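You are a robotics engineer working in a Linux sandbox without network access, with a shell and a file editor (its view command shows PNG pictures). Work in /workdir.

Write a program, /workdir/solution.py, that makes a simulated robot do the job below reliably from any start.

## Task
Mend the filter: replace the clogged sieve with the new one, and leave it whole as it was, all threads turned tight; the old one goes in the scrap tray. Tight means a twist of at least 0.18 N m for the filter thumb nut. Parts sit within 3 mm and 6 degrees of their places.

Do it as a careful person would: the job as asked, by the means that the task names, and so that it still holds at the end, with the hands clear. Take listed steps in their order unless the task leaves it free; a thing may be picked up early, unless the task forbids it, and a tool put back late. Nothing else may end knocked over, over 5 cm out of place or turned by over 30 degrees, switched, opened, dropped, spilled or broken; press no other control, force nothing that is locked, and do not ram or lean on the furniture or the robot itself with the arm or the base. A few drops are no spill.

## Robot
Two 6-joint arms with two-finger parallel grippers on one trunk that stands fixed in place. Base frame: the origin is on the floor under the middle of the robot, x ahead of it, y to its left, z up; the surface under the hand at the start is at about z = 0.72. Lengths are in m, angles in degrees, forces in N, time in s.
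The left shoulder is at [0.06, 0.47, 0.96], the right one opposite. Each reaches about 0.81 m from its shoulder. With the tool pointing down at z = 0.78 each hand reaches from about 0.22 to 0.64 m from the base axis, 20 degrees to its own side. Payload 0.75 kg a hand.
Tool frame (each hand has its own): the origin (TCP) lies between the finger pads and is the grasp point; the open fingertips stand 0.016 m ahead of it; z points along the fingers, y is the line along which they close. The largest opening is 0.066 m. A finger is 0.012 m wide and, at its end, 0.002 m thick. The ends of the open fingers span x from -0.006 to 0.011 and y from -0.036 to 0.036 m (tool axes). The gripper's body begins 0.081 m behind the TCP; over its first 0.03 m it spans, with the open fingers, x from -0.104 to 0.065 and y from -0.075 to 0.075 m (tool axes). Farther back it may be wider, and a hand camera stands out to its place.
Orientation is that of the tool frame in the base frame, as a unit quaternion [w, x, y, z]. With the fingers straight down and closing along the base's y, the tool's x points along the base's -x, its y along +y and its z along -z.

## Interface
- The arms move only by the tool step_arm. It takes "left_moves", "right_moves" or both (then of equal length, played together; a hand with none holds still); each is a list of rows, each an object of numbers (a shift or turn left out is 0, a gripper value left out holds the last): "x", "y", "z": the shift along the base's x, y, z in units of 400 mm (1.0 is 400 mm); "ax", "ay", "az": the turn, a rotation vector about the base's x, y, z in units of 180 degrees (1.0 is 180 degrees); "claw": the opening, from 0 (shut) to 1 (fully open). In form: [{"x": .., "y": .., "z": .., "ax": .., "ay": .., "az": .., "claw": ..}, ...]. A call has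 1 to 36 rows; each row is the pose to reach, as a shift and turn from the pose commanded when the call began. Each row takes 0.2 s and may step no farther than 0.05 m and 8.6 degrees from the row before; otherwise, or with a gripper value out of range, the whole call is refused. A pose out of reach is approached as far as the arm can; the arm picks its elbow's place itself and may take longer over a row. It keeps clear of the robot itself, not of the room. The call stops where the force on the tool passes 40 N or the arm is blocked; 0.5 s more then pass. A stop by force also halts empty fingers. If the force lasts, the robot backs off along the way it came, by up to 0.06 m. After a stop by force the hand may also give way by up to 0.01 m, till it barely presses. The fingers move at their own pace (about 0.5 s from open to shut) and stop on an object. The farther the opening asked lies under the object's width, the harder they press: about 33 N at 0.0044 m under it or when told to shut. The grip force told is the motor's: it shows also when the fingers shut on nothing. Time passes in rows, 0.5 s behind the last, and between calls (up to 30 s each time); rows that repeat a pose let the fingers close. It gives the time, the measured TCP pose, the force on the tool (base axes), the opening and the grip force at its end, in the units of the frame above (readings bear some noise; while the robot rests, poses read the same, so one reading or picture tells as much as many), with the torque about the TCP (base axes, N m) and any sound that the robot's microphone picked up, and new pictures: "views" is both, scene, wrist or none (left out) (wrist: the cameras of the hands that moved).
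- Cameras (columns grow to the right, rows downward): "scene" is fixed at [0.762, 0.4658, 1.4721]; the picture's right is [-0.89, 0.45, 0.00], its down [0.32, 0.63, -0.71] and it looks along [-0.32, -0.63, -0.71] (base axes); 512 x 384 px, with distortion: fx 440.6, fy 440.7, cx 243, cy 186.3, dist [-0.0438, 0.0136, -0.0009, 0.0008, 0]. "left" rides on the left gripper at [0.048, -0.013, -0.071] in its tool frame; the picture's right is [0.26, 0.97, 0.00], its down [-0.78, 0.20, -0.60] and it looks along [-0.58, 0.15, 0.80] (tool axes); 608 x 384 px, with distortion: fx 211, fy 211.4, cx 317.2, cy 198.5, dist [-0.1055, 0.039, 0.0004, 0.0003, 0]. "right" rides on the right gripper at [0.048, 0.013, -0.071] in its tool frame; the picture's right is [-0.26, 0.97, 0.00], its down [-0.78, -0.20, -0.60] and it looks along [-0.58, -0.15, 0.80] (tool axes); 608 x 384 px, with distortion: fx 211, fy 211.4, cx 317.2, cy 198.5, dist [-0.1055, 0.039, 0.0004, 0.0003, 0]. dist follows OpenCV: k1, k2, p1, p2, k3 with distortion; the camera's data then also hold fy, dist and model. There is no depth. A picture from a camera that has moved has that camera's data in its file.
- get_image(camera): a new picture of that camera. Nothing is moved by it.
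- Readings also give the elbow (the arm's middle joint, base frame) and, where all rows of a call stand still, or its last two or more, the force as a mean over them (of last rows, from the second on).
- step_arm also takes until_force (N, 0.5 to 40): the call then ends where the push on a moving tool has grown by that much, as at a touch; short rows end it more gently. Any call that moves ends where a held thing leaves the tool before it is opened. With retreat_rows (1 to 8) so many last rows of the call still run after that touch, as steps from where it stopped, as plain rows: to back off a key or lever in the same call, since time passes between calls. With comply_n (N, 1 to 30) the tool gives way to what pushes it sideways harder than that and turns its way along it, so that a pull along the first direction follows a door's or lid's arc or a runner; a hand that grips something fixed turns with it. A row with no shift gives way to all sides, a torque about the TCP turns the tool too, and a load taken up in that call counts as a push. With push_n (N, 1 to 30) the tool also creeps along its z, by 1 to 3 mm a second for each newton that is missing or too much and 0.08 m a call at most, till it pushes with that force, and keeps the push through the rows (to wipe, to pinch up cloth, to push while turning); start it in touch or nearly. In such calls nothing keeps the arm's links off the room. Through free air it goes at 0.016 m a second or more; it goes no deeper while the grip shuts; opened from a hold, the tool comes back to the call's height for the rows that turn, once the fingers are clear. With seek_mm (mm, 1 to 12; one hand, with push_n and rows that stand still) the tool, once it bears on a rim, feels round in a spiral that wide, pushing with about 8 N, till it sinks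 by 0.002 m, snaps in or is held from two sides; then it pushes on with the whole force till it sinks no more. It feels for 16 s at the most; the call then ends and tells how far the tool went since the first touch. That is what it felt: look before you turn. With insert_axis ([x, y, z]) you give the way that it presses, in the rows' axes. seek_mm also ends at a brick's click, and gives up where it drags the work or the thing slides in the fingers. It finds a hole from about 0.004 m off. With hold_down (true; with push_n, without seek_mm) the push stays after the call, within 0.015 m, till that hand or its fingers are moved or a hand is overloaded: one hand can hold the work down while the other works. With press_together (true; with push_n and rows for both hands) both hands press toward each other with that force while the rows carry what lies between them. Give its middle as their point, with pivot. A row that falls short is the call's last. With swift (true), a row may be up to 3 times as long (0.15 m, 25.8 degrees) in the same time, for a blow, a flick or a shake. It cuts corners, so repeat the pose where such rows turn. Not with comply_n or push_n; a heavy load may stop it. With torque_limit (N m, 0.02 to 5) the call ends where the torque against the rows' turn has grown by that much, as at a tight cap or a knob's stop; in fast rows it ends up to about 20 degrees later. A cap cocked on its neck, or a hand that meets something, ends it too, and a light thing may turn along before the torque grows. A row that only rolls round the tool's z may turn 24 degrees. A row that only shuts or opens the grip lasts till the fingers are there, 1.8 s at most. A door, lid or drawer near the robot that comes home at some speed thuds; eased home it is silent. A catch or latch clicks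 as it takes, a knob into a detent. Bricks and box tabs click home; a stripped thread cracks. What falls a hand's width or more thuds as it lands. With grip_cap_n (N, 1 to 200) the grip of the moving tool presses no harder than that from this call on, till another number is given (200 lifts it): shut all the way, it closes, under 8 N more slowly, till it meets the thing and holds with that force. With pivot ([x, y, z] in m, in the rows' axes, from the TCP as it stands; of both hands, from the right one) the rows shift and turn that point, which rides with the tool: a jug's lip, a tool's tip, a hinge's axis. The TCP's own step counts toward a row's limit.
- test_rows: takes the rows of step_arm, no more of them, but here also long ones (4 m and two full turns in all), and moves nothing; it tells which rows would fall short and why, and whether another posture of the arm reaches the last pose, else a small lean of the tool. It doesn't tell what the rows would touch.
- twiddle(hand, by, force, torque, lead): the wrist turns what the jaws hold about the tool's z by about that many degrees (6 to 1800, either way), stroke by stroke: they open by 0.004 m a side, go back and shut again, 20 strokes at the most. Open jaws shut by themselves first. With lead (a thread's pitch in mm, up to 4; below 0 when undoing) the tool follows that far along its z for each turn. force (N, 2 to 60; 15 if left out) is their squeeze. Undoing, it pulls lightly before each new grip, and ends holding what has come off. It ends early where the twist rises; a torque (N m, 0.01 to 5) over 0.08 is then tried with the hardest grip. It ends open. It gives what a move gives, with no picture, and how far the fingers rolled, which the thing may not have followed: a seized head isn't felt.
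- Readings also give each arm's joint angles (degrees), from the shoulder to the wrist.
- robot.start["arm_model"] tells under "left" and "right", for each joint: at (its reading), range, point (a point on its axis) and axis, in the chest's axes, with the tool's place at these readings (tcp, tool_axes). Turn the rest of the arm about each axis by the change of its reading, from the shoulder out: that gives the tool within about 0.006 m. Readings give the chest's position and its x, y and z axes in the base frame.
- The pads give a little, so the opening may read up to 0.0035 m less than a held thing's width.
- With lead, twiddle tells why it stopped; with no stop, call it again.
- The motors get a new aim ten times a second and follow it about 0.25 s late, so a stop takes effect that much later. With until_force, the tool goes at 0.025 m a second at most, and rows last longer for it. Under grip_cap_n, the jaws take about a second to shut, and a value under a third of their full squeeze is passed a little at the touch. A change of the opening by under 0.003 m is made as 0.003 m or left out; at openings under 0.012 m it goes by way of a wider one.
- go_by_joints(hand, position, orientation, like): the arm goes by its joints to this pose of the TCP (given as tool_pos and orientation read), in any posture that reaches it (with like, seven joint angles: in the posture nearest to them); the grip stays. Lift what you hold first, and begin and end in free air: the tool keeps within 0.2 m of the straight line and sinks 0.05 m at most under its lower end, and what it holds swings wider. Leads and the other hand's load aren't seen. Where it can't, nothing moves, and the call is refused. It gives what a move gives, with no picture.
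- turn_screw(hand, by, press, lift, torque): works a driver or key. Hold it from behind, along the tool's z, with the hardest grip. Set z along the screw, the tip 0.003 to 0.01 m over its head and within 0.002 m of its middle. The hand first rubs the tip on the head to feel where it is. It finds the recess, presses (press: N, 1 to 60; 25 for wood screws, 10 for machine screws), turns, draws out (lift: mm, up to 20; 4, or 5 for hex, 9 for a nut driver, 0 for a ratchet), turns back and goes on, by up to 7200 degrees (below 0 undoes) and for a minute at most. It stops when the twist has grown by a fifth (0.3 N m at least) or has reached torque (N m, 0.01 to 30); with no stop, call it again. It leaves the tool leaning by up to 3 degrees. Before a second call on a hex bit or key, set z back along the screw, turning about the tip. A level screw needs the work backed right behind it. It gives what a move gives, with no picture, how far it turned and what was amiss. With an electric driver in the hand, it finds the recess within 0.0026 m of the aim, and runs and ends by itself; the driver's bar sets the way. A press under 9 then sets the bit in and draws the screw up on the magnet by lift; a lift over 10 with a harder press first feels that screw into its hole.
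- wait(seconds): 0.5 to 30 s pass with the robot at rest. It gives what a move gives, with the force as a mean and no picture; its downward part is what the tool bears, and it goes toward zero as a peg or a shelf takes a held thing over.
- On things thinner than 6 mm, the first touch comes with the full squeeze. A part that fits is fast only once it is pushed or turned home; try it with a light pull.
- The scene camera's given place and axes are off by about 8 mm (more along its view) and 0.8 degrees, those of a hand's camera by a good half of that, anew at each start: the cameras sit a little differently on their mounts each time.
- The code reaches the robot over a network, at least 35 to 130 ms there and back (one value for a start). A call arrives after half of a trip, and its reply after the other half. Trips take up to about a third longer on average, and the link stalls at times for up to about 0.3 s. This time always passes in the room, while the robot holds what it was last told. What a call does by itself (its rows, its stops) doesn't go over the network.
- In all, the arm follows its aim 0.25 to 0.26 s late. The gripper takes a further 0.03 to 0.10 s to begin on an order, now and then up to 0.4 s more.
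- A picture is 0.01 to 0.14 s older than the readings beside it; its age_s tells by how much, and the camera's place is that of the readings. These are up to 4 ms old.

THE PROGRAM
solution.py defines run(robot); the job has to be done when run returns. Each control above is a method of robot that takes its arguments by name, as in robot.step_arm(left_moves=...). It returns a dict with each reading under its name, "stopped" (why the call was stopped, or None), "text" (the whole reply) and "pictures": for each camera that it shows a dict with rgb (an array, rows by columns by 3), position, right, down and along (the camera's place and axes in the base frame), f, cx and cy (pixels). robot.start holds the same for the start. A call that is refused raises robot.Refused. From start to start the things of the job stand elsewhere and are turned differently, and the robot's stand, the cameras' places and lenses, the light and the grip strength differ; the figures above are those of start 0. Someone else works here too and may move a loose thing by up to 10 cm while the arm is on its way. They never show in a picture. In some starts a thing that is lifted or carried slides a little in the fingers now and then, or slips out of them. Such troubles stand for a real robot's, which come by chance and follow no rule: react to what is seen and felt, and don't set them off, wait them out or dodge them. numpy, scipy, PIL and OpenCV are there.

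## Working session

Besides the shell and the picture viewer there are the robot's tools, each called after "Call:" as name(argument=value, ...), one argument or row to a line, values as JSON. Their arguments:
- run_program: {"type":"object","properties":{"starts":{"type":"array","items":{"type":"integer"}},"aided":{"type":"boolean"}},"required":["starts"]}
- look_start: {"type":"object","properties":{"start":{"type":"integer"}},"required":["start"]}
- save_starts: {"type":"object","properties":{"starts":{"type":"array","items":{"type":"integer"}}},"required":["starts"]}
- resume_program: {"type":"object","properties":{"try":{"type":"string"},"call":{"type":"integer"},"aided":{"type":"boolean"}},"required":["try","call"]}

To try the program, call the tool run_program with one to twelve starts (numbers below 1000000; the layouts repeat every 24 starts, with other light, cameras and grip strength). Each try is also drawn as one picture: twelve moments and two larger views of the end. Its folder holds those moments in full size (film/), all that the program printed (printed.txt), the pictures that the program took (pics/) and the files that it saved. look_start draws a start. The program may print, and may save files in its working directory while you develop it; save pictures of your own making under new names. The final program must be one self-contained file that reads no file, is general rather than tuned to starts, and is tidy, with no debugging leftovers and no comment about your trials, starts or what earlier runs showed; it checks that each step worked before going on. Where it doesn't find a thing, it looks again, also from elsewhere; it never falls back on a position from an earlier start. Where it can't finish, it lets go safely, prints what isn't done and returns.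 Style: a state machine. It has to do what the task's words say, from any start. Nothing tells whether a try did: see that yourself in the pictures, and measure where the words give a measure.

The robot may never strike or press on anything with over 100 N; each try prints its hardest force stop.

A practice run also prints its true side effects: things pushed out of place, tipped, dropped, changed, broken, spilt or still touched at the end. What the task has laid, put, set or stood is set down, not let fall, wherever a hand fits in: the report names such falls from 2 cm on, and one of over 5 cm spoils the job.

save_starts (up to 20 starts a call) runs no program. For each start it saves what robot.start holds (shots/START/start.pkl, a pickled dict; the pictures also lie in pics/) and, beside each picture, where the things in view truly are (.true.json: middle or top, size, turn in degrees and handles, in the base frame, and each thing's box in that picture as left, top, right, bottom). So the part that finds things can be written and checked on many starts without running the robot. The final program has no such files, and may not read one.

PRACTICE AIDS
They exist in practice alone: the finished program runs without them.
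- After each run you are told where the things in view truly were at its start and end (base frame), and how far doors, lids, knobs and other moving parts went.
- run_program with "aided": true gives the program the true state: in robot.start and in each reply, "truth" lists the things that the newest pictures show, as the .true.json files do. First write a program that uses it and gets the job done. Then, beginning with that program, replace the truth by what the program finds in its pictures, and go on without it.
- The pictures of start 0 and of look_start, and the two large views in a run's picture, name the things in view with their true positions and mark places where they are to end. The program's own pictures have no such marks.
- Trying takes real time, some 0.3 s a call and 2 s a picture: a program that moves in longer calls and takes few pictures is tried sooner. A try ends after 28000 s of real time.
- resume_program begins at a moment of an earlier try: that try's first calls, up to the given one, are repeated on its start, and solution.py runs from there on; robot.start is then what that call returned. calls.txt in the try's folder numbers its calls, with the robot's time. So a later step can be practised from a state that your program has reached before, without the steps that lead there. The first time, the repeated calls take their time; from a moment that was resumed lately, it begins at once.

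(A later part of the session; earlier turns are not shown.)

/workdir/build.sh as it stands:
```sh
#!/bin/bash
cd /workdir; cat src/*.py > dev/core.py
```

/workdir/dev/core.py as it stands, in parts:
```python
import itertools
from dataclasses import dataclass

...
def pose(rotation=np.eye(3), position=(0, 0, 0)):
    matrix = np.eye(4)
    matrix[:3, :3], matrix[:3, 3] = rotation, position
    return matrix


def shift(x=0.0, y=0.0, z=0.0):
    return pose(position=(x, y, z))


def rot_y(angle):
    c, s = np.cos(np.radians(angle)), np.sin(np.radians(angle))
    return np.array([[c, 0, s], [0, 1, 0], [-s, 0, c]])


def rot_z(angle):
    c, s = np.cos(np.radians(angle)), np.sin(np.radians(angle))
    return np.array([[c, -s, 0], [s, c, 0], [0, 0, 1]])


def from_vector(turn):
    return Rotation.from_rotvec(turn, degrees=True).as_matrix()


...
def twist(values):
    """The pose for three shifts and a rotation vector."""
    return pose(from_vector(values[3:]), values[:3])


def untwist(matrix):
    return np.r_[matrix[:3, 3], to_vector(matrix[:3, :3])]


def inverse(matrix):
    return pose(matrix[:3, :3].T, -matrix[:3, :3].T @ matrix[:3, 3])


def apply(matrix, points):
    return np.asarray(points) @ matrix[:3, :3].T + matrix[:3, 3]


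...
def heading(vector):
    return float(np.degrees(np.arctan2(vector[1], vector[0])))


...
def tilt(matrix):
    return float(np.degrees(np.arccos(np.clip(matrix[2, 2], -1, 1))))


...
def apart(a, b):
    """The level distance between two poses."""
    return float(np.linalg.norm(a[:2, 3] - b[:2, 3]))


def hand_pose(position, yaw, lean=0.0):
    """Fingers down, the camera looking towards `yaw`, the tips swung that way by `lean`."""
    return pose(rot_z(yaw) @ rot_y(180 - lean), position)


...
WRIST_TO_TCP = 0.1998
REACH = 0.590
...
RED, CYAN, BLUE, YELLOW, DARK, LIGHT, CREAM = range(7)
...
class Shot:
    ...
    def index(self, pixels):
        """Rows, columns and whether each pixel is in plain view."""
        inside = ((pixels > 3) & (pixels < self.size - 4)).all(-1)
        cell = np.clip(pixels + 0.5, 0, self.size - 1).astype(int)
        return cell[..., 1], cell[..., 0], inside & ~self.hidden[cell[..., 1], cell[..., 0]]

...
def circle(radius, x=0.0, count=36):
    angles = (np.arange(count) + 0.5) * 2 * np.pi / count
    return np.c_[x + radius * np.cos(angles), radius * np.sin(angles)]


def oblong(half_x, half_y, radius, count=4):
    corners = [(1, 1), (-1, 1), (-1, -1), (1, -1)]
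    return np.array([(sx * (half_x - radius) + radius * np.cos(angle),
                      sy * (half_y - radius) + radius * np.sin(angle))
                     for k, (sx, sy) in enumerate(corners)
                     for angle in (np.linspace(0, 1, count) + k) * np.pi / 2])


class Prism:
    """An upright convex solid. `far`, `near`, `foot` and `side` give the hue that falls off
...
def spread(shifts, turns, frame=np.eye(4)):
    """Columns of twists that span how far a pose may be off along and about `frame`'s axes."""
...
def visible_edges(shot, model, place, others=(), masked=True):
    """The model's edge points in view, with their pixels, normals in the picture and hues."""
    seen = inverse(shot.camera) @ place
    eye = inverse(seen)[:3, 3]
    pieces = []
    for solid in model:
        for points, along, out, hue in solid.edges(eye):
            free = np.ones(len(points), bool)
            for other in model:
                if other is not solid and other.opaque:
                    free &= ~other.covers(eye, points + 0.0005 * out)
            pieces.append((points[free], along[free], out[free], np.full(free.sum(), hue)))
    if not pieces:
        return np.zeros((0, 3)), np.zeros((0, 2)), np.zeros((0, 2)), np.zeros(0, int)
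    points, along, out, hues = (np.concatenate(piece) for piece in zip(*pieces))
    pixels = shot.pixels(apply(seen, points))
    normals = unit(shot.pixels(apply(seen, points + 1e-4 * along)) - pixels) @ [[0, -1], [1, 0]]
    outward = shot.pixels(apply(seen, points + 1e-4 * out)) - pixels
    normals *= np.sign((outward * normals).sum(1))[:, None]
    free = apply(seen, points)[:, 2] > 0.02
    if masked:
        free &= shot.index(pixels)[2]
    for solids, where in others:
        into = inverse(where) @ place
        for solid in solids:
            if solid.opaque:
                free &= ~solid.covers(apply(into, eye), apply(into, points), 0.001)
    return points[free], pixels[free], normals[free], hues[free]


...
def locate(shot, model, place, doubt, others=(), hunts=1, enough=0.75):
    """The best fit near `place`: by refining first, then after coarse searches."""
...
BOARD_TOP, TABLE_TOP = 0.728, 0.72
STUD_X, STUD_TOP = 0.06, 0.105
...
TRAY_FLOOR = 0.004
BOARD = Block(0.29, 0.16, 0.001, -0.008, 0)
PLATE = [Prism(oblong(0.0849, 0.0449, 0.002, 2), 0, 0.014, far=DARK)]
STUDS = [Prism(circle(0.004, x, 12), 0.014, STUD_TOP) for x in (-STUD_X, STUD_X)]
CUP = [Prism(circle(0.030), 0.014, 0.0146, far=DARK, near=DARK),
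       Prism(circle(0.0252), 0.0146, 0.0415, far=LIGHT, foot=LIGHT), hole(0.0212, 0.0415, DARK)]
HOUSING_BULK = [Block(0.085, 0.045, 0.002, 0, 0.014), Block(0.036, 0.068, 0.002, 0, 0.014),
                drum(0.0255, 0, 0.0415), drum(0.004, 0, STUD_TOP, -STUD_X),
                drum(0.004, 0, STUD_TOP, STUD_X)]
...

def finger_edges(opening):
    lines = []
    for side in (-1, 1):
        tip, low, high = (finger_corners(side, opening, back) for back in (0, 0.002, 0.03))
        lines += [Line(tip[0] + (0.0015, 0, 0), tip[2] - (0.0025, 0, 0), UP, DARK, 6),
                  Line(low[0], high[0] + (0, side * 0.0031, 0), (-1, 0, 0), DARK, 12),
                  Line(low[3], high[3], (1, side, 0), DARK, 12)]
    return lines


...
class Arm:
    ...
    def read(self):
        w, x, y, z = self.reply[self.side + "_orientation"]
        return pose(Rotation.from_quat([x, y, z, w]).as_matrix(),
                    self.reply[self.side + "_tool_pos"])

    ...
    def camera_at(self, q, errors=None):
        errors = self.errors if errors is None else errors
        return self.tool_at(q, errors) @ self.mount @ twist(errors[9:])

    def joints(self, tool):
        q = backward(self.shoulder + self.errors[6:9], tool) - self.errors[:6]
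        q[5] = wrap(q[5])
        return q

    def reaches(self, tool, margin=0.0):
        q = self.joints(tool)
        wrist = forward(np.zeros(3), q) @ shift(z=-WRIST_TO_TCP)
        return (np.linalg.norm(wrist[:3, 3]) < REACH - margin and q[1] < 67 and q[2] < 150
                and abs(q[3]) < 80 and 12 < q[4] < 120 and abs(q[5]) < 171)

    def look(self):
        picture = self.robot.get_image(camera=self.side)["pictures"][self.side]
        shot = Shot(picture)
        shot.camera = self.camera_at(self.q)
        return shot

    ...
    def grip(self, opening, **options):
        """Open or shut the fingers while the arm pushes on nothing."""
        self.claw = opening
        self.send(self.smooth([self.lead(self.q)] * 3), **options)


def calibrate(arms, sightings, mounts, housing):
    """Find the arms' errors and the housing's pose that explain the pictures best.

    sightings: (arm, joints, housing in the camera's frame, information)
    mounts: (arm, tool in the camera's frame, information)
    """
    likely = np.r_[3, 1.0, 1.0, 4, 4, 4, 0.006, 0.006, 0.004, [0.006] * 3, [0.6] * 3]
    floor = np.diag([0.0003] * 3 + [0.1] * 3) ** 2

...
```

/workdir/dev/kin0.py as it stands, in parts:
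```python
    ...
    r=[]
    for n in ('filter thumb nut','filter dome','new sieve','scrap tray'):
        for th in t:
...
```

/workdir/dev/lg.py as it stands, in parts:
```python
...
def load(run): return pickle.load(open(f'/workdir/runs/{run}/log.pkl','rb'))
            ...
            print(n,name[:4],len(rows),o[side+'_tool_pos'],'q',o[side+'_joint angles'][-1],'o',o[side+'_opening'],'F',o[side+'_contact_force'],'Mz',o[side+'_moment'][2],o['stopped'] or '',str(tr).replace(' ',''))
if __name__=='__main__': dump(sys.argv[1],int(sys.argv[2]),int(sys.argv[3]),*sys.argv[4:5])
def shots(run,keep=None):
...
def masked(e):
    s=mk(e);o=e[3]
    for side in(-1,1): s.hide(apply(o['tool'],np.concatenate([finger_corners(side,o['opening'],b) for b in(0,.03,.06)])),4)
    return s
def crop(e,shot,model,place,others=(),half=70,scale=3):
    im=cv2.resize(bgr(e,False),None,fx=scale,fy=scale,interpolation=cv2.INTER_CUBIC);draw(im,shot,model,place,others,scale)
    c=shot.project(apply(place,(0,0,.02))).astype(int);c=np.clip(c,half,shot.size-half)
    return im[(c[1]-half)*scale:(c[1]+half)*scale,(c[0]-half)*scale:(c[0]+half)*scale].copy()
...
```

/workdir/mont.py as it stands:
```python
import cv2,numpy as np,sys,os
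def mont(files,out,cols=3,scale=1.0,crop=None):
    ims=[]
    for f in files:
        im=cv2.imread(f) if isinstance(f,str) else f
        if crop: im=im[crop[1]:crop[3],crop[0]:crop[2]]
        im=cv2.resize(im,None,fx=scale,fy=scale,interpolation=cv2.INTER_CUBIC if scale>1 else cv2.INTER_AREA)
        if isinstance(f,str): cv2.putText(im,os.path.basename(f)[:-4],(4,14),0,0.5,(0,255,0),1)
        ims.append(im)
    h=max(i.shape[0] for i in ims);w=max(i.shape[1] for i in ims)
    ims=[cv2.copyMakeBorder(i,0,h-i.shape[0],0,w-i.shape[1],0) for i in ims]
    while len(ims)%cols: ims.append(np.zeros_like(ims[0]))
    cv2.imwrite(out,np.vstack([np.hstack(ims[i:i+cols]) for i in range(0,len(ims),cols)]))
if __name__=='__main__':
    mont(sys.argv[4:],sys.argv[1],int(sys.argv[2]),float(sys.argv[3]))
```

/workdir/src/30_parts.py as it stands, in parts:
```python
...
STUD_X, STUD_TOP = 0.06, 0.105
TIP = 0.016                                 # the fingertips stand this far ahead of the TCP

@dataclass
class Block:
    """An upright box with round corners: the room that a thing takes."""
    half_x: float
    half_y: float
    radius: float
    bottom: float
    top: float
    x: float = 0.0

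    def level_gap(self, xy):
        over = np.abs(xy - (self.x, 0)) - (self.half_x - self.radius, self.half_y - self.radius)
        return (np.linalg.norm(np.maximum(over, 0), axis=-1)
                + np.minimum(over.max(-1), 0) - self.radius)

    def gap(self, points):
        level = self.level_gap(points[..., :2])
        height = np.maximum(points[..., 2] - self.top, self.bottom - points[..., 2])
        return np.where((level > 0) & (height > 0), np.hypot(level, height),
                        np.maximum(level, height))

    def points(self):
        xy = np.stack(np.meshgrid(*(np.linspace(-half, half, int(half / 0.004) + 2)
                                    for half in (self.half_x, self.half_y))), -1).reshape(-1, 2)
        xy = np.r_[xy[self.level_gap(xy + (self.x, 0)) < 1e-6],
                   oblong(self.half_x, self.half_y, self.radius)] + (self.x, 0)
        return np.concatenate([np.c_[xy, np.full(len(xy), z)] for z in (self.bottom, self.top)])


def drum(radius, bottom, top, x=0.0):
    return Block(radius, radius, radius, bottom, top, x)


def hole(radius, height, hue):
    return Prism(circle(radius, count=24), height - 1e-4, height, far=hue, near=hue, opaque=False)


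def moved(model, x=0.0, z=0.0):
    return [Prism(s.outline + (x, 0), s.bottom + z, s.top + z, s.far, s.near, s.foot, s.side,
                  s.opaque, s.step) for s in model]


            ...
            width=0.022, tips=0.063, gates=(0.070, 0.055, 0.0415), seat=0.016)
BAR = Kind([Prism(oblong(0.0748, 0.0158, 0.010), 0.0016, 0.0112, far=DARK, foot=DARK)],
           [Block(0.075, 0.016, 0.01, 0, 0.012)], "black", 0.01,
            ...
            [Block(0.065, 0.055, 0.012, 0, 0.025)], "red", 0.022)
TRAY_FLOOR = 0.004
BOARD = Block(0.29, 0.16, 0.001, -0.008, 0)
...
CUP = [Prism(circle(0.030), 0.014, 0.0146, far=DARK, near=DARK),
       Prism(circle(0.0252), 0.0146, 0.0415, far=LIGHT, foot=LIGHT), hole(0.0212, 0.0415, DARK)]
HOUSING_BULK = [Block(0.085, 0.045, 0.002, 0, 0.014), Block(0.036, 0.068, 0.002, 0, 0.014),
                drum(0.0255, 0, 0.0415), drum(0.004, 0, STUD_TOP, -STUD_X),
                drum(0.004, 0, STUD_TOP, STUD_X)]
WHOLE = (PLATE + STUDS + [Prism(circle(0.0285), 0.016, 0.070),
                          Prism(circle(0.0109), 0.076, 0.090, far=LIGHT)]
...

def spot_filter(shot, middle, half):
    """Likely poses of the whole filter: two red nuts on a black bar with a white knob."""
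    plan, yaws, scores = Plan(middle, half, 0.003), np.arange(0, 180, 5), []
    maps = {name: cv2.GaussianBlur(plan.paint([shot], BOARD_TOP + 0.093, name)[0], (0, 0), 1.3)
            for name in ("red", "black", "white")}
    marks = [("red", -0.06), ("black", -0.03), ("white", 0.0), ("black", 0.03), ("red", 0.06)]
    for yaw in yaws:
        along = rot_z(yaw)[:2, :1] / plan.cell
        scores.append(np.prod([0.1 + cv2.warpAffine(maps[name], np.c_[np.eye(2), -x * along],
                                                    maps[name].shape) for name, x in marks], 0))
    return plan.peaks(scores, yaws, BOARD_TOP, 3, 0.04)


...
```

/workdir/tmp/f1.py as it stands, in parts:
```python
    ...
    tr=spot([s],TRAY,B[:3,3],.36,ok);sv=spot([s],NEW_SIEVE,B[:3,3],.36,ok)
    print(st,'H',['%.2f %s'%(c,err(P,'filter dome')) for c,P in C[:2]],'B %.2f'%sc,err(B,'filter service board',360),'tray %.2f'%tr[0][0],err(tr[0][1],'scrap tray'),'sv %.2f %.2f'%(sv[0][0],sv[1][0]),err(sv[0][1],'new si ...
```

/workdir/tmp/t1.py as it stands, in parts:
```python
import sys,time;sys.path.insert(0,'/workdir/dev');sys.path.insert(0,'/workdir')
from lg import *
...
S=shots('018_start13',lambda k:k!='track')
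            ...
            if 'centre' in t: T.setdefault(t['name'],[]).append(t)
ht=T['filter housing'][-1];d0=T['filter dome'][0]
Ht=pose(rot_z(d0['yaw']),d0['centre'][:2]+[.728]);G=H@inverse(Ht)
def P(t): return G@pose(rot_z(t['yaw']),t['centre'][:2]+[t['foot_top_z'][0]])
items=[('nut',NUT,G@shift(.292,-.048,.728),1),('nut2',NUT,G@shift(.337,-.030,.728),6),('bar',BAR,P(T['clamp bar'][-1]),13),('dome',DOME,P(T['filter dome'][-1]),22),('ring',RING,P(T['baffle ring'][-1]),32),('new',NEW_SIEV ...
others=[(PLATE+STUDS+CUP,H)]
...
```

View /workdir/tmp/a.png

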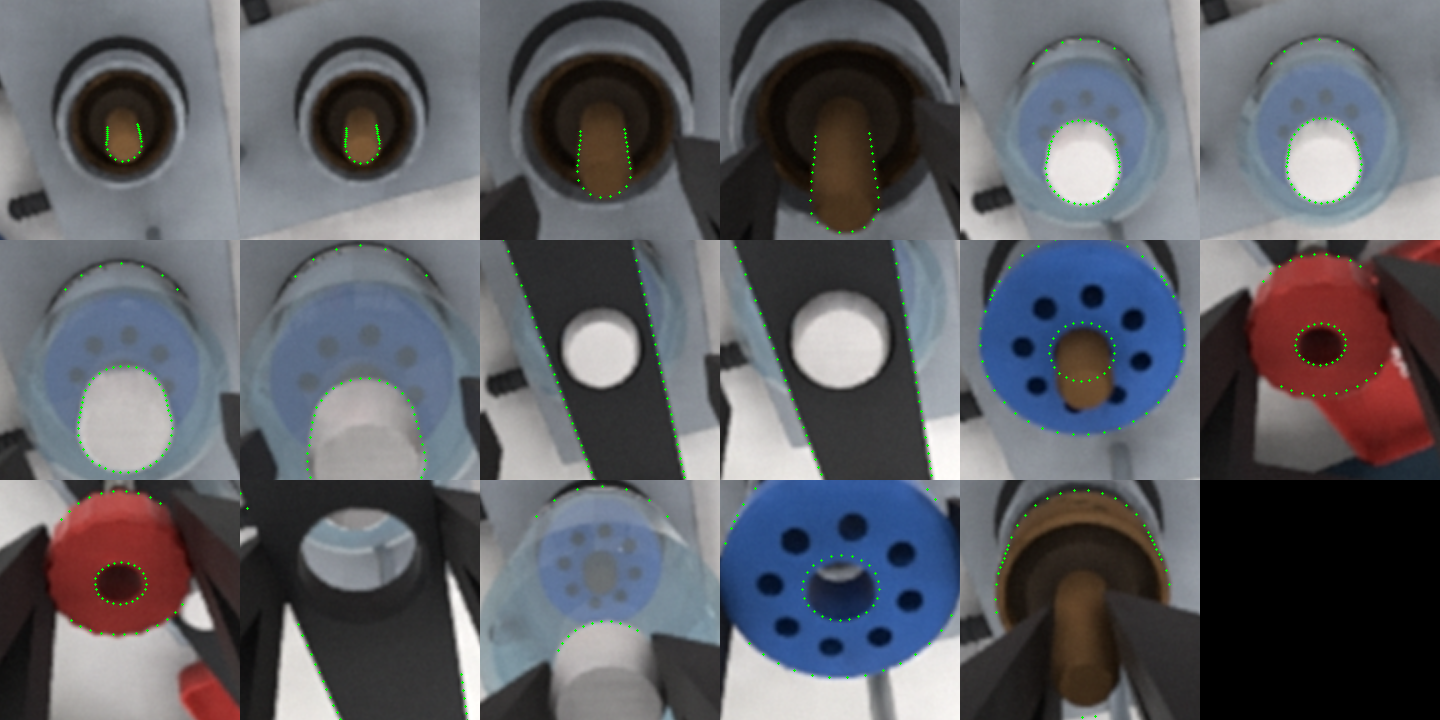

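```bash
cd /workdir && python3 - <<'E'
import re
p='src/30_parts.py';s=open(p).read()
a=s.index('def hole(');b=s.index('def moved(')
s=s[:a]+'''def rim(radius, height, far=None, near=None):
    return Prism(circle(radius, count=24), height - 1e-4, height, far, near, opaque=False)


'''+s[b:]
a=s.index('@dataclass\nclass Kind');b=s.index('TRAY_FLOOR =')
s=s[:a]+'''@dataclass
class Kind:
    model: list             # its edges
    holes: list             # more edges, which show while nothing passes through it
    bulk: list              # the room that it takes
    colour: str
    patch: float            # the height at which its colour fills its outline
    width: float = 0.0      # between the fingers
    tips: float = 0.0       # the height of the fingertips when it is held
    force: float = 33.0     # of the grip
    gates: tuple = ()       # heights over the board at which its foot enters something
    seat: float = 0.0       # the height of its foot over the board when it is fitted

    @property
    def round(self):
        return self.bulk[0].half_x == self.bulk[0].half_y

    @property
    def opening(self):
        return self.width + 0.018


def sieve(colour):
    return Kind([Prism(circle(0.0193), 0, 0.022, far=YELLOW, foot=YELLOW, side=YELLOW),
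                 Prism(circle(0.0058, count=16), 0.022, 0.0525, far=YELLOW, side=YELLOW)], [],
                [drum(0.02, 0, 0.023), drum(0.006, 0, 0.054)], colour, 0.018,
                width=0.012, tips=0.031, gates=(0.0415,), seat=0.016)


OLD_SIEVE, NEW_SIEVE = sieve("brown"), sieve("yellow")
RING = Kind([Prism(circle(0.0234), 0.0054, 0.0147, far=BLUE, foot=BLUE, side=BLUE)],
            [rim(0.0065, 0.016, YELLOW, YELLOW)], [drum(0.0235, 0, 0.016)], "blue", 0.014,
            width=0.047, tips=0.0045, force=20, gates=(0.070, 0.0415), seat=0.039)
DOME = Kind([Prism(circle(0.0283, count=24), 0, 0.056, foot=LIGHT, opaque=False, step=0.01),
             Prism(circle(0.0108), 0.06, 0.0745, far=CREAM, foot=CREAM, side=CREAM)], [],
            [drum(0.0285, 0, 0.06), drum(0.011, 0, 0.076)], "glass", 0.04,
            width=0.022, tips=0.063, gates=(0.055, 0.0415), seat=0.016)
BAR = Kind([Prism(oblong(0.0748, 0.0158, 0.010), 0.0016, 0.0112, far=DARK, foot=DARK,
                  opaque=False)],
           [rim(0.012, 0.012, near=LIGHT), rim(0.012, 0, far=LIGHT)],
           [Block(0.075, 0.016, 0.01, 0, 0.012)], "black", 0.01,
           width=0.032, tips=0.003, gates=(STUD_TOP, 0.092), seat=0.076)
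NUT = Kind([Prism(circle(0.0133), 0.0045, 0.0138, far=RED, foot=RED, side=RED)],
           [rim(0.004, 0.015, CYAN, CYAN)], [drum(0.014, 0, 0.015)], "red", 0.012,
           width=0.027, tips=0.004, gates=(STUD_TOP,), seat=0.088)
TRAY = Kind([Prism(oblong(0.0645, 0.0545, 0.012), 0.02, 0.025, far=RED, near=RED, opaque=False)],
            [], [Block(0.065, 0.055, 0.012, 0, 0.025)], "red", 0.022)
'''+s[b:]
s=s.replace('''far=DARK, foot=DARK,
                  opaque=False)],''','''far=DARK, foot=DARK)],''')
s=s.replace('''       Prism(circle(0.0252), 0.0146, 0.0415, far=LIGHT, foot=LIGHT), hole(0.0212, 0.0415, DARK)]''','''       Prism(circle(0.0252), 0.0146, 0.0415, far=LIGHT, foot=LIGHT),
       rim(0.0212, 0.0415, DARK, DARK)]''')
a=s.index('WHOLE = (');b=s.index('def spot_filter')
s=s[:a]+'''UNDER_BAR = [Prism(circle(0.0285), 0.016, 0.070), Prism(circle(0.0109), 0.076, 0.090, far=LIGHT)]


'''+s[b:]
a=s.index('    def points(self):');b=s.index('def drum(')
s=s[:a]+'''    def points(self):
        """Points on its top and down its sides."""
        xy = np.stack(np.meshgrid(*(np.linspace(-half, half, int(half / 0.005) + 2)
                                    for half in (self.half_x, self.half_y))), -1).reshape(-1, 2)
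        gaps = self.level_gap(xy + (self.x, 0))
        edge = np.r_[xy[np.abs(gaps) < 1e-6], oblong(self.half_x, self.half_y, self.radius)]
        layers = [(xy[gaps < -1e-6], self.top)]
        layers += [(edge, z) for z in np.arange(self.top, self.bottom, -0.015)]
        return np.concatenate([np.c_[xy, np.full(len(xy), z)] for xy, z in layers]) + (self.x, 0, 0)


'''+s[b:]
open(p,'w').write(s)
E
cat > tmp/t3.py <<'E'
exec(open('/workdir/tmp/t1.py').read().split('ims=[]')[0])
ims=[]
for r in (.0115,.012,.0125,.013):
  M=BAR.model+[rim(r, 0.012, near=LIGHT), rim(r, 0, far=LIGHT)]
  M=[Prism(oblong(0.0748, 0.0158, 0.010), 0.0016, 0.0112, far=DARK, foot=DARK,opaque=False)]+M[1:]
  for i in (12,13,14,15):
    e=S[i];s=masked(e);t=e[3]['tool'];P0=t@pose(rot_y(180),(0,0,TIP+BAR.tips)) if i<14 else items[2][2]
    f=locate(s,M,P0,spread([.002,.001,.0015],[1,2,1],shift(z=.008)))
    print(r,e[0],'%.2f %d'%(f.quality,f.count),untwist(inverse(P0)@f.pose)*[1e3,1e3,1e3,1,1,1]);ims.append(crop(e,s,M,f.pose,[],50,3))
mont(ims,'tmp/a.png',4,1)
E
./build.sh; python3 tmp/t3.py
```

```text
[0.2877, -0.0164, 0.9552] [-0.005, 0.002, 1.0, 0.011] [64.9, 41.1, 0.0, 47.4, 0.1, 93.0, 64.6] [0.0, -0.06, 0.03] dict_keys(['stopped', 'text', 'time_s', 'left_tool_pos', 'left_orientation', 'left_contact_force', 'left_moment', 'left_opening', 'left_grip_force', 'left_joint angles', 'left_elbow', 'right_tool_pos', 'right_orientation', 'right_contact_force', 'right_moment', 'right_opening', 'right_grip_force', 'right_joint angles', 'right_elbow', 'chest position', 'chest axes', 'truth', 'pictures', 'arm_model'])
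0.0115 bar held 0.76 93 [-1.2  0.1  1.1 -0.1 -0.4  0.1]
0.0115 set 0.82 118 [-1.1  0.1  2.8  0.1 -0.4  0. ]
0.0115 bar 0.87 133 [-1.9  0.7  0.5  0.4  0.7 -0. ]
0.0115 bar 0.89 133 [-1.9  0.8 -0.3  0.7  0.9  0. ]
0.012 bar held 0.79 94 [-0.6  0.1  1.1 -0.  -0.2  0.1]
0.012 set 0.84 119 [-0.6  0.1  2.8  0.1 -0.2  0. ]
0.012 bar 0.94 133 [-2.1  0.8  0.6  0.7  0.3 -0.1]
0.012 bar 0.94 133 [-2.2  0.7 -0.1  0.7  0.3 -0. ]
0.0125 bar held 0.83 93 [ 0.7 -0.   0.8 -0.2  0.1 -0. ]
0.0125 set 0.89 119 [ 0.4  0.1  2.6 -0.2  0.1 -0. ]
0.0125 bar 0.93 134 [-2.3  0.8  0.5  0.4  0.1 -0.1]
0.0125 bar 0.94 133 [-2.3  0.7 -0.1  0.3 -0.1 -0.1]
0.013 bar held 0.85 93 [ 0.3  0.   0.9  0.1  0.1 -0. ]
0.013 set 0.90 119 [-0.1  0.1  2.7 -0.1 -0.1 -0. ]
0.013 bar 0.88 133 [-1.9  0.7  0.4 -0.   0.6 -0. ]
0.013 bar 0.89 133 [-1.9  0.8 -0.7  0.2  0.6 -0. ]
```

View /workdir/tmp/a.png

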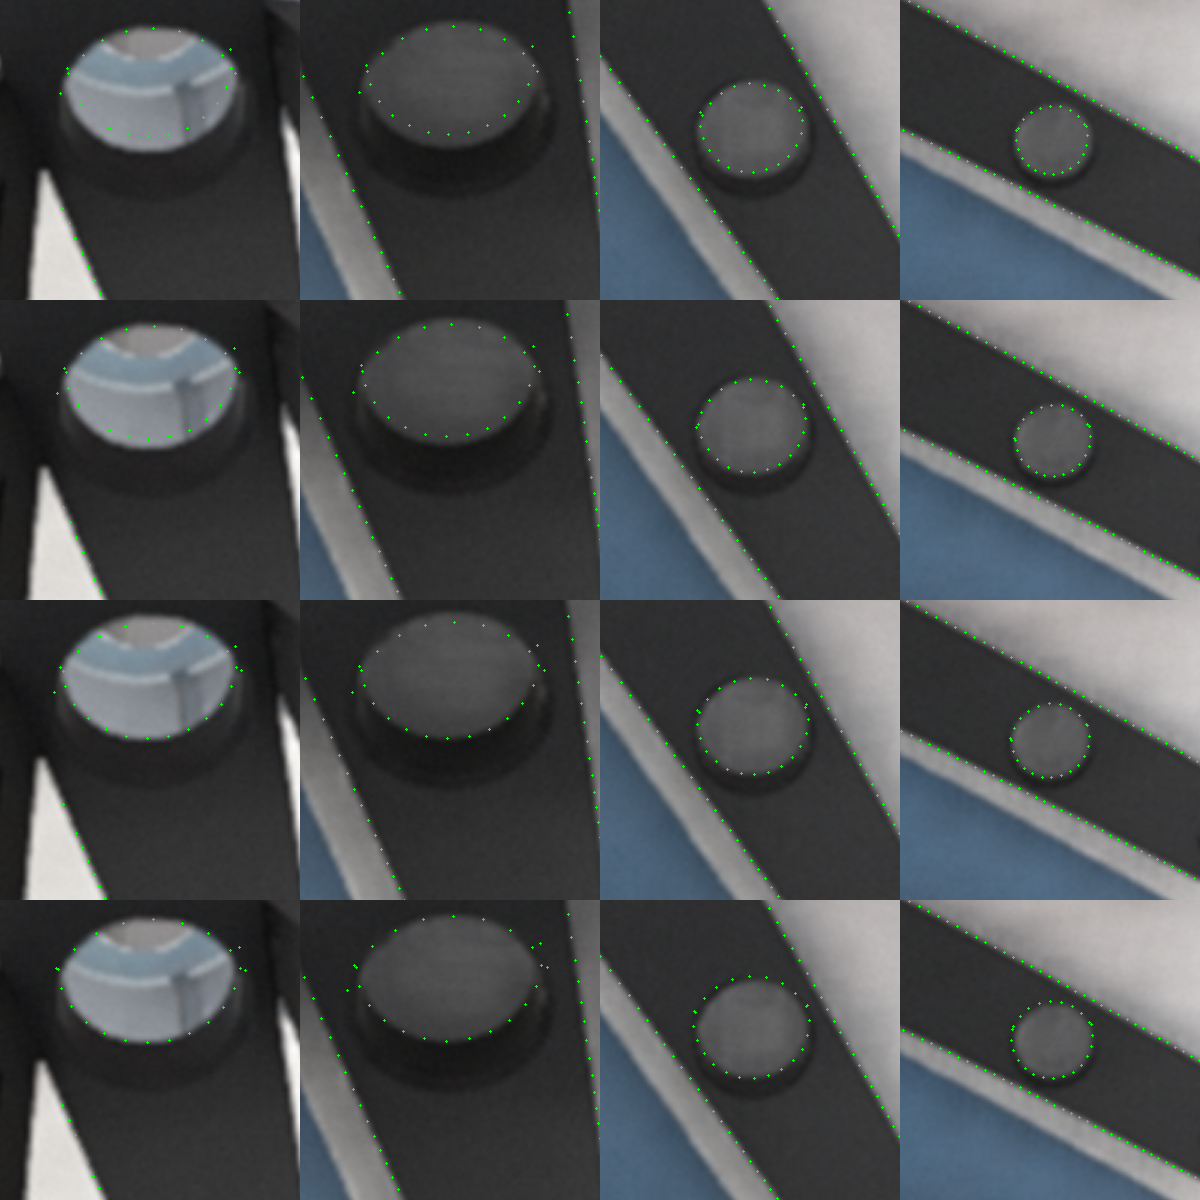

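```bash
cd /workdir && python3 - <<'E'
p='src/30_parts.py';s=open(p).read()
s=s.replace("[rim(0.012, 0.012, near=LIGHT), rim(0.012, 0, far=LIGHT)]","[rim(0.0122, 0.0107, near=LIGHT), rim(0.0122, 0.0013, far=LIGHT)]")
s=s.replace('''def finger_edges(opening):''','''def hand_gap(points, opening):
    """The least distance of points, given in the tool's frame, from fingers, camera and body."""
    x, y, back = points[:, 0], np.abs(points[:, 1]), TIP - points[:, 2]
    aside = y - opening / 2
    solids = [(-back, back - 0.1, x - 0.0081 - 0.213 * back, -0.0014 - 0.365 * back - x,
               -aside, 0.92 * (aside - 0.0028 - 0.413 * back)),
              (0.07 - back, back - 0.15, np.abs(x - 0.05) - 0.03, y - 0.04),
              (0.097 - back, back - 0.15, x - 0.065, -0.104 - x, y - 0.075),
              (0.127 - back, back - 0.3, np.abs(x) - 0.104, y - 0.107)]
    return min(np.max(solid, 0).min() for solid in solids)


def finger_edges(opening):''')
open(p,'w').write(s)
p='src/20_vision.py';s=open(p).read()
s=s.replace("if other is not solid and other.opaque:","if other is not solid and other.opaque and solid.opaque:")
open(p,'w').write(s)

p='src/40_arm.py';s=open(p).read()
s=s.replace('''    def look(self):''','''    def near(self, tool, pivot=0.0):
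        """The pose, leaned as far as it takes to reach it about a point ahead of the TCP."""
        point = apply(tool, (0, 0, pivot))
        axis = rot_z(heading(point - self.shoulder))[:, 1]
        for lean in np.arange(0, 60, 1.0):
            leaned = pose(from_vector(-lean * axis) @ tool[:3, :3], point) @ shift(z=-pivot)
            if self.stretch(leaned) < REACH - 0.002:
                break
        return leaned

    def viewpoint(self, point, distance, roll=0.0, lean=0.0):
        """A pose in which the fingers point at a place."""
        tool = hand_pose(point, heading(point - self.shoulder), lean)
        return self.near(tool @ pose(rot_z(roll), (0, 0, -distance)), distance)

    def look(self):''')
a=s.index('    def reaches(');b=s.index('    def near(')
s=s[:a]+'''    def stretch(self, tool):
        """How far the wrist is from the shoulder."""
        return np.linalg.norm(apply(tool, (0, 0, -WRIST_TO_TCP)) - self.shoulder - self.errors[6:9])

    def reaches(self, tool):
        if self.stretch(tool) > REACH:
            return False
        q = self.joints(tool)
        return q[1] < 67 and q[2] < 150 and abs(q[3]) < 80 and 12 < q[4] < 120 and abs(q[5]) < 166

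'''+s[b:]
a=s.index('def calibrate(')
s=s[:a].rstrip('\n')+'''

    def clamp(self, force):
        """Shut the fingers with this force and wait for them; returns the opening."""
        for _ in range(5):
            before = self.opening
            self.grip(0.0, grip_cap_n=float(force))
            pressing = self.reply[self.side + "_grip_force"] > 0.6 * force
            if pressing and (force > 30 or abs(self.opening - before) < 0.001):
                break
        return self.opening

    # ---- calibration

    def calibrate(self, sightings, mounts, housing, leeway):
        """Find the arm's errors and the housing's pose that explain the pictures best.

        sightings: (joints, the housing's pose in the camera's frame, information)
        mounts: (the tool's pose in the camera's frame, information)
        leeway: how far the housing may be from where it is believed to be
        """
        likely = np.r_[3, 1.0, 1.0, 4, 4, 4, 0.006, 0.006, 0.004, [0.006] * 3, [0.6] * 3]
        floor = np.diag([0.0003] * 3 + [0.1] * 3) ** 2

        def whiten(information):
            covariance = 4 * np.linalg.inv(information + np.diag([1e3] * 3 + [1e-3] * 3)) + floor
            return np.linalg.cholesky(np.linalg.inv(covariance)).T

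        def unpack(x):
            offset = leeway * x[15:]
            return x[:15] * likely, housing @ pose(rot_z(500 * offset[2]), (*offset[:2], 0))

        def residuals(x):
            errors, place = unpack(x)
            misses = [inverse(self.camera_at(q, errors) @ seen) @ place for q, seen, _ in sightings]
            misses += [inverse(self.mount @ twist(errors[9:]) @ seen) for seen, _ in mounts]
            return np.concatenate([x] + [w @ untwist(miss) for w, miss in zip(weights, misses)])

        weights = [whiten(entry[-1]) for entry in sightings + mounts]
        self.errors, place = unpack(least_squares(
            residuals, np.r_[self.errors / likely, 0, 0, 0], loss="soft_l1", f_scale=2,
            max_nfev=40).x)
        return place
'''
open(p,'w').write(s)
E
cat > src/50_scene.py <<'E'


# --------------------------------------------------------------------------------------
# The scene: where everything is believed to be, and the ways to move a part.
# --------------------------------------------------------------------------------------

PINCH = 0.011                               # things are held this far ahead of the TCP
LEANS = (0, 2, 4, 6, 9, 12, 15, 20, 25, 30, 35, 40)
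LOOSE, HELD, FITTED, THREADED, TIGHT = range(5)


@dataclass(eq=False)
class Part:
    name: str
    kind: Kind
    state: int
    x: float = 0.0              # where its seat lies along the housing
    rise: float = 0.0           # how far over its seat it sits
    pose: np.ndarray = None     # where it stands while it is loose, if that is known

    @property
    def fitted(self):
        return self.state >= FITTED


@dataclass
class Stance:
    """One way to hold a part at a place."""
    cost: float = np.inf
    arm: Arm = None
    place: np.ndarray = None    # the part's pose
    hold: np.ndarray = None     # the tool's pose in the part's frame

    def __lt__(self, other):
        return self.cost < other.cost


def holding(kind, lean):
    dip = (TIP - PINCH) * np.cos(np.radians(lean)) + 0.008 * np.sin(np.radians(lean))
    return hand_pose((0, 0, kind.tips + dip), 0, lean) @ shift(z=-PINCH)


def grid(*axes):
    return np.stack(np.meshgrid(*axes), -1).reshape(-1, len(axes))


def shortage(room, wanted):
    return np.maximum(1 - room / wanted, 0) ** 2


class Scene:
    def __init__(self):
        self.housing = self.board = None
        self.tray = Part("scrap tray", TRAY, LOOSE)
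        self.old = Part("clogged sieve", OLD_SIEVE, FITTED)
        self.new = Part("new sieve", NEW_SIEVE, LOOSE)
        self.ring = Part("baffle ring", RING, FITTED)
        self.dome = Part("filter dome", DOME, FITTED)
        self.bar = Part("clamp bar", BAR, FITTED)
        self.nuts = [Part("thumb nut", NUT, TIGHT, x) for x in (-STUD_X, STUD_X)]
        self.cover = [self.ring, self.dome, self.bar] + self.nuts
        self.parts = [self.tray, self.old, self.new] + self.cover

    # ---- what is where

    def seat(self, part):
        return self.housing @ shift(part.x, 0, part.kind.seat + part.rise)

    def where(self, part):
        return self.seat(part) if part.fitted else part.pose

    def in_tray(self, place, inset=0.0):
        return (self.tray.pose is not None and place is not None and
                TRAY.bulk[0].level_gap(apply(inverse(self.tray.pose), place[:3, 3])[:2]) < -inset)

    def housing_model(self, without=None):
        """The edges of the housing and of the parts that show on it."""
        shown = [part for part in self.parts if part.fitted and part is not without]
        if self.bar in shown:
            model, shown = UNDER_BAR, [part for part in shown if part.kind in (BAR, NUT)]
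        elif self.dome.fitted:
            model, shown = [], [part for part in shown if part is self.dome]
        else:
            model = CUP[:1] if self.ring.fitted else CUP
        return sum((moved(part.kind.model, part.x, part.kind.seat + part.rise) for part in shown),
                   PLATE + STUDS + model)

    def obstacles(self, without=None):
        """Points on all that the hand could meet: things, the leaflet and the robot's chest."""
        things = [(HOUSING_BULK, self.housing)]
        things += [(part.kind.bulk, self.where(part)) for part in self.parts
                   if part is not without and self.where(part) is not None]
        leaflet = grid(np.arange(-0.3, 0.31, 0.03), [0.195], np.arange(0, 0.27, 0.02))
        leaflet[:, 1] += 0.36 * leaflet[:, 2]
        chest = grid([0.155], np.arange(-0.5, 0.51, 0.04), np.arange(0.74, 0.93, 0.03))
        return np.concatenate([apply(place, block.points()) for bulk, place in things
                               for block in bulk] + [apply(self.board, leaflet), chest])

    # ---- planning

    def stance(self, arm, kind, place, hold, obstacles, lift=0.02):
        """The best of the turns of a part that look alike, for this hold."""
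        best = Stance()
        behind = apply(hold, (0, 0, -WRIST_TO_TCP))
        wrist = place[:3, 3] + (0, 0, behind[2]) - arm.shoulder
        if np.hypot(np.hypot(*wrist[:2]) - np.hypot(*behind[:2]), wrist[2]) > REACH + 0.02:
            return best
        obstacles = obstacles[(obstacles[:, 2] > place[2, 3] + kind.tips - 0.001)
                              & (np.linalg.norm(obstacles - place[:3, 3], axis=1) < 0.33)]
        for yaw in range(0, 360, 12 if kind.round else 180):
            turned = place @ pose(rot_z(yaw))
            tool = turned @ hold
            if (arm.reaches(shift(z=lift) @ tool) and arm.reaches(tool)
                    and apply(tool, (0.08, 0, -0.054))[2] > BOARD_TOP + 0.015):
                gap = hand_gap(apply(inverse(tool), obstacles), kind.opening)
                cost = (4 * shortage(gap, 0.02) + abs(arm.joints(tool)[5]) / 180
                        + shortage(REACH - arm.stretch(tool), 0.03))
                if gap > 0.002:
                    best = min(best, Stance(cost, arm, turned, hold))
        return best

    def at_seat(self, arm, part, hold, obstacles):
        lift = part.kind.gates[0] - part.kind.seat - part.rise + 0.008
        return self.stance(arm, part.kind, self.seat(part), hold, obstacles, lift)

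    def in_scrap(self, arm, part, hold, obstacles):
        return min(replace(stance, cost=stance.cost + 20 * np.hypot(x, y))
                   for x, y in grid([-0.03, 0, 0.03], [-0.02, 0, 0.02])
                   for stance in [self.stance(arm, part.kind, self.tray.pose
                                              @ shift(x, y, TRAY_FLOOR), hold, obstacles, 0.035)])

    def spots(self, part, obstacles):
        """Free places on the board with their costs, the cheapest first."""
        block, found = part.kind.bulk[0], []
        xy = grid(np.arange(-0.27, 0.271, 0.015), np.arange(-0.135, 0.136, 0.015))
        low = apply(inverse(self.board), obstacles[obstacles[:, 2] < BOARD_TOP + 0.11])[:, :2]
        low = np.unique(np.round(low / 0.005), axis=0) * 0.005
        for yaw in [0] if part.kind.round else range(0, 180, 15):
            turn = rot_z(yaw)[:2, :2]
            outline = oblong(block.half_x, block.half_y, block.radius) @ turn.T
            edges = -BOARD.level_gap(xy[:, None] + outline).max(1)
            rooms = block.level_gap((low - xy[:, None]) @ turn).min(1)
            for (x, y), edge, room in zip(xy, edges, rooms):
                place = self.board @ pose(rot_z(yaw), (x, y, 0))
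                if edge > 0.008 and room > 0.01:
                    found.append((5 * shortage(room, 0.045) + 3 * shortage(edge, 0.04)
                                  + 6 * apart(place, self.housing), place))
        return sorted(found, key=lambda entry: entry[0])

    def on_board(self, arm, part, hold, obstacles, onward=lambda place: 0.0):
        """The best free place on the board; `onward` adds the cost of going on from there."""
        best = Stance()
        for cost, place in self.spots(part, obstacles):
            if cost + 0.5 > best.cost:
                break
            stance = self.stance(arm, part.kind, place, hold, obstacles)
            if cost + stance.cost < best.cost:
                best = min(best, replace(stance, cost=cost + stance.cost + onward(place)))
        return best

    def pick(self, arms, part, source, put, most_lean=40):
        """The cheapest stance at `source` whose hold also serves `put`, with both their costs."""
        best, obstacles = Stance(), self.obstacles(part)
        for lean, arm in itertools.product(LEANS, arms):
            if lean <= most_lean and lean / 4 < best.cost:
                hold = holding(part.kind, lean)
                stance = (self.at_seat(arm, part, hold, obstacles) if source is None
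                          else self.stance(arm, part.kind, source, hold, obstacles))
                if lean / 4 + stance.cost < best.cost:
                    cost = lean / 4 + stance.cost + put(arm, part, hold, obstacles).cost
                    best = min(best, replace(stance, cost=cost))
        return best
E
sed -i 's/^from dataclasses import dataclass/from dataclasses import dataclass, replace/' src/10_geometry.py
sed -i 's/^@dataclass\nclass Kind/@dataclass(eq=False)\nclass Kind/' src/30_parts.py
python3 - <<'E'
p='/workdir/src/30_parts.py';s=open(p).read()
s=s.replace('@dataclass\nclass Kind','@dataclass(eq=False)\nclass Kind');open(p,'w').write(s)
E
cat > dev/plan.py <<'E'
import sys,json,glob,time;sys.path.insert(0,'/workdir/dev');sys.path.insert(0,'/workdir')
from core import *
import pickle
np.set_printoptions(precision=3,suppress=True)
class R: pass
def setup(st):
    d=pickle.load(open(f'/workdir/shots/{st}/start.pkl','rb'));T={}
    for f in glob.glob(f'/workdir/shots/{st}/pics/*.true.json'):
        for t in json.load(open(f))['things']:
            if 'centre' in t: T[t['name']]=t
    P=lambda n:pose(rot_z(T[n]['yaw']),T[n]['centre'][:2]+[.728])
    r=R();r.start=d;arms=[Arm(r,'left'),Arm(r,'right')];sc=Scene()
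    sc.housing=P('filter dome');sc.board=P('filter service board');sc.tray.pose=P('scrap tray');sc.new.pose=P('new sieve')
    return sc,arms
def desc(s):
    if s.cost==np.inf: return 'NONE'
    t=s.place@s.hold;return '%s l%.0f r%.0f c%.1f'%(s.arm.side[0],180-tilt(t),s.arm.joints(t)[5],s.cost)
def picture(sc,size=330):
    im=np.full((size,size,3),255,np.uint8);f=lambda p:(int(size/2-p[1]*size/.8),int(size-(p[0]-.1)*size/.8))
    cv2.polylines(im,[np.array([f(p) for p in apply(sc.board,np.c_[oblong(.29,.16,.001),np.zeros(16)])])],True,(200,120,0))
    for p in sc.obstacles(): cv2.circle(im,f(p),1,(0,0,0),-1)
    return im
if __name__=='__main__':
  from mont import mont
  ims=[]
  for st in map(int,sys.argv[1:]) if sys.argv[1:] else range(24):
    sc,arms=setup(st);t0=time.time();out=[]
    for part in sc.cover[::-1]+[sc.old]:
        put=sc.in_scrap if part is sc.old else sc.on_board
        s=sc.pick(arms,part,None,put)
        if s.cost==np.inf: out.append(part.name[-4:]+' NONE');part.state=LOOSE;continue
        p=put(s.arm,part,s.hold,sc.obstacles(part));part.state=LOOSE;part.pose=p.place
        out.append(part.name[-4:]+' '+desc(s)+'>'+desc(p)[-10:])
    s=sc.pick(arms,sc.new,sc.new.pose,sc.at_seat,15);out.append('new '+desc(s))
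    if s.cost==np.inf:
        onward=lambda place:sc.pick(arms,sc.new,place,sc.at_seat,15).cost
        put=lambda *a:sc.on_board(*a,onward)
        s=sc.pick(arms,sc.new,sc.new.pose,put);out.append('relay '+desc(s))
        if s.cost<np.inf:
            p=put(s.arm,sc.new,s.hold,sc.obstacles(sc.new));sc.new.pose=p.place;out.append(desc(sc.pick(arms,sc.new,sc.new.pose,sc.at_seat,15)))
    print(st,' | '.join(out),'%.0fs'%(time.time()-t0),flush=True);im=picture(sc);cv2.putText(im,str(st),(4,14),0,.5,(0,0,255));ims.append(im)
  mont(ims,'/workdir/tmp/a.png',6,1)
E
./build.sh; timeout 550 python3 dev/plan.py 0 13 7 9
```

```text
0  nut r l0 r4 c0.8>0 r-5 c0.8 |  nut r l9 r-5 c3.9>l9 r7 c1.1 |  bar r l0 r-18 c3.2>0 r13 c2.8 | dome r l0 r-6 c2.3> r-35 c2.3 | ring r l0 r-6 c5.5>l0 r4 c4.2 | ieve r l0 r-6 c0.7>0 r-2 c0.0 | new NONE | relay l l25 r-7 c15.2 | r l15 r4 c5.1 26s
13  nut r l0 r-2 c1.1> r-10 c1.1 |  nut r l0 r-2 c1.8>0 r12 c1.8 |  bar r l0 r-2 c4.0> r-16 c3.6 | dome r l0 r-2 c3.2>0 r63 c3.2 | ring r l0 r-2 c4.8> r-10 c3.4 | ieve r l0 r-2 c1.6>0 r46 c1.0 | new NONE | relay l l6 r-1 c6.2 | r l0 r-3 c0.7 43s
7  nut l l12 r-12 c4.5>2 r-4 c0.8 |  nut l l0 r0 c1.6>0 r68 c1.2 |  bar l l12 r73 c5.5> r-10 c1.2 | dome l l6 r-6 c3.1>l6 r1 c1.2 | ring l l4 r20 c4.9>4 r-2 c1.4 | ieve l l20 r-25 c7.3> r-12 c1.8 | new l l4 r-5 c2.1 4s
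9  nut r l0 r-3 c0.9>0 r-3 c0.9 |  nut l l15 r-6 c5.0>5 r-4 c0.8 |  bar r l0 r8 c3.3>0 r21 c2.7 | dome r l0 r-4 c3.3>0 r-4 c3.1 | ring r l0 r-4 c6.3> r-90 c4.8 | ieve r l0 r-4 c0.9>l0 r8 c0.0 | new NONE | relay l l25 r2 c11.3 | r l0 r-28 c1.1 28s
```

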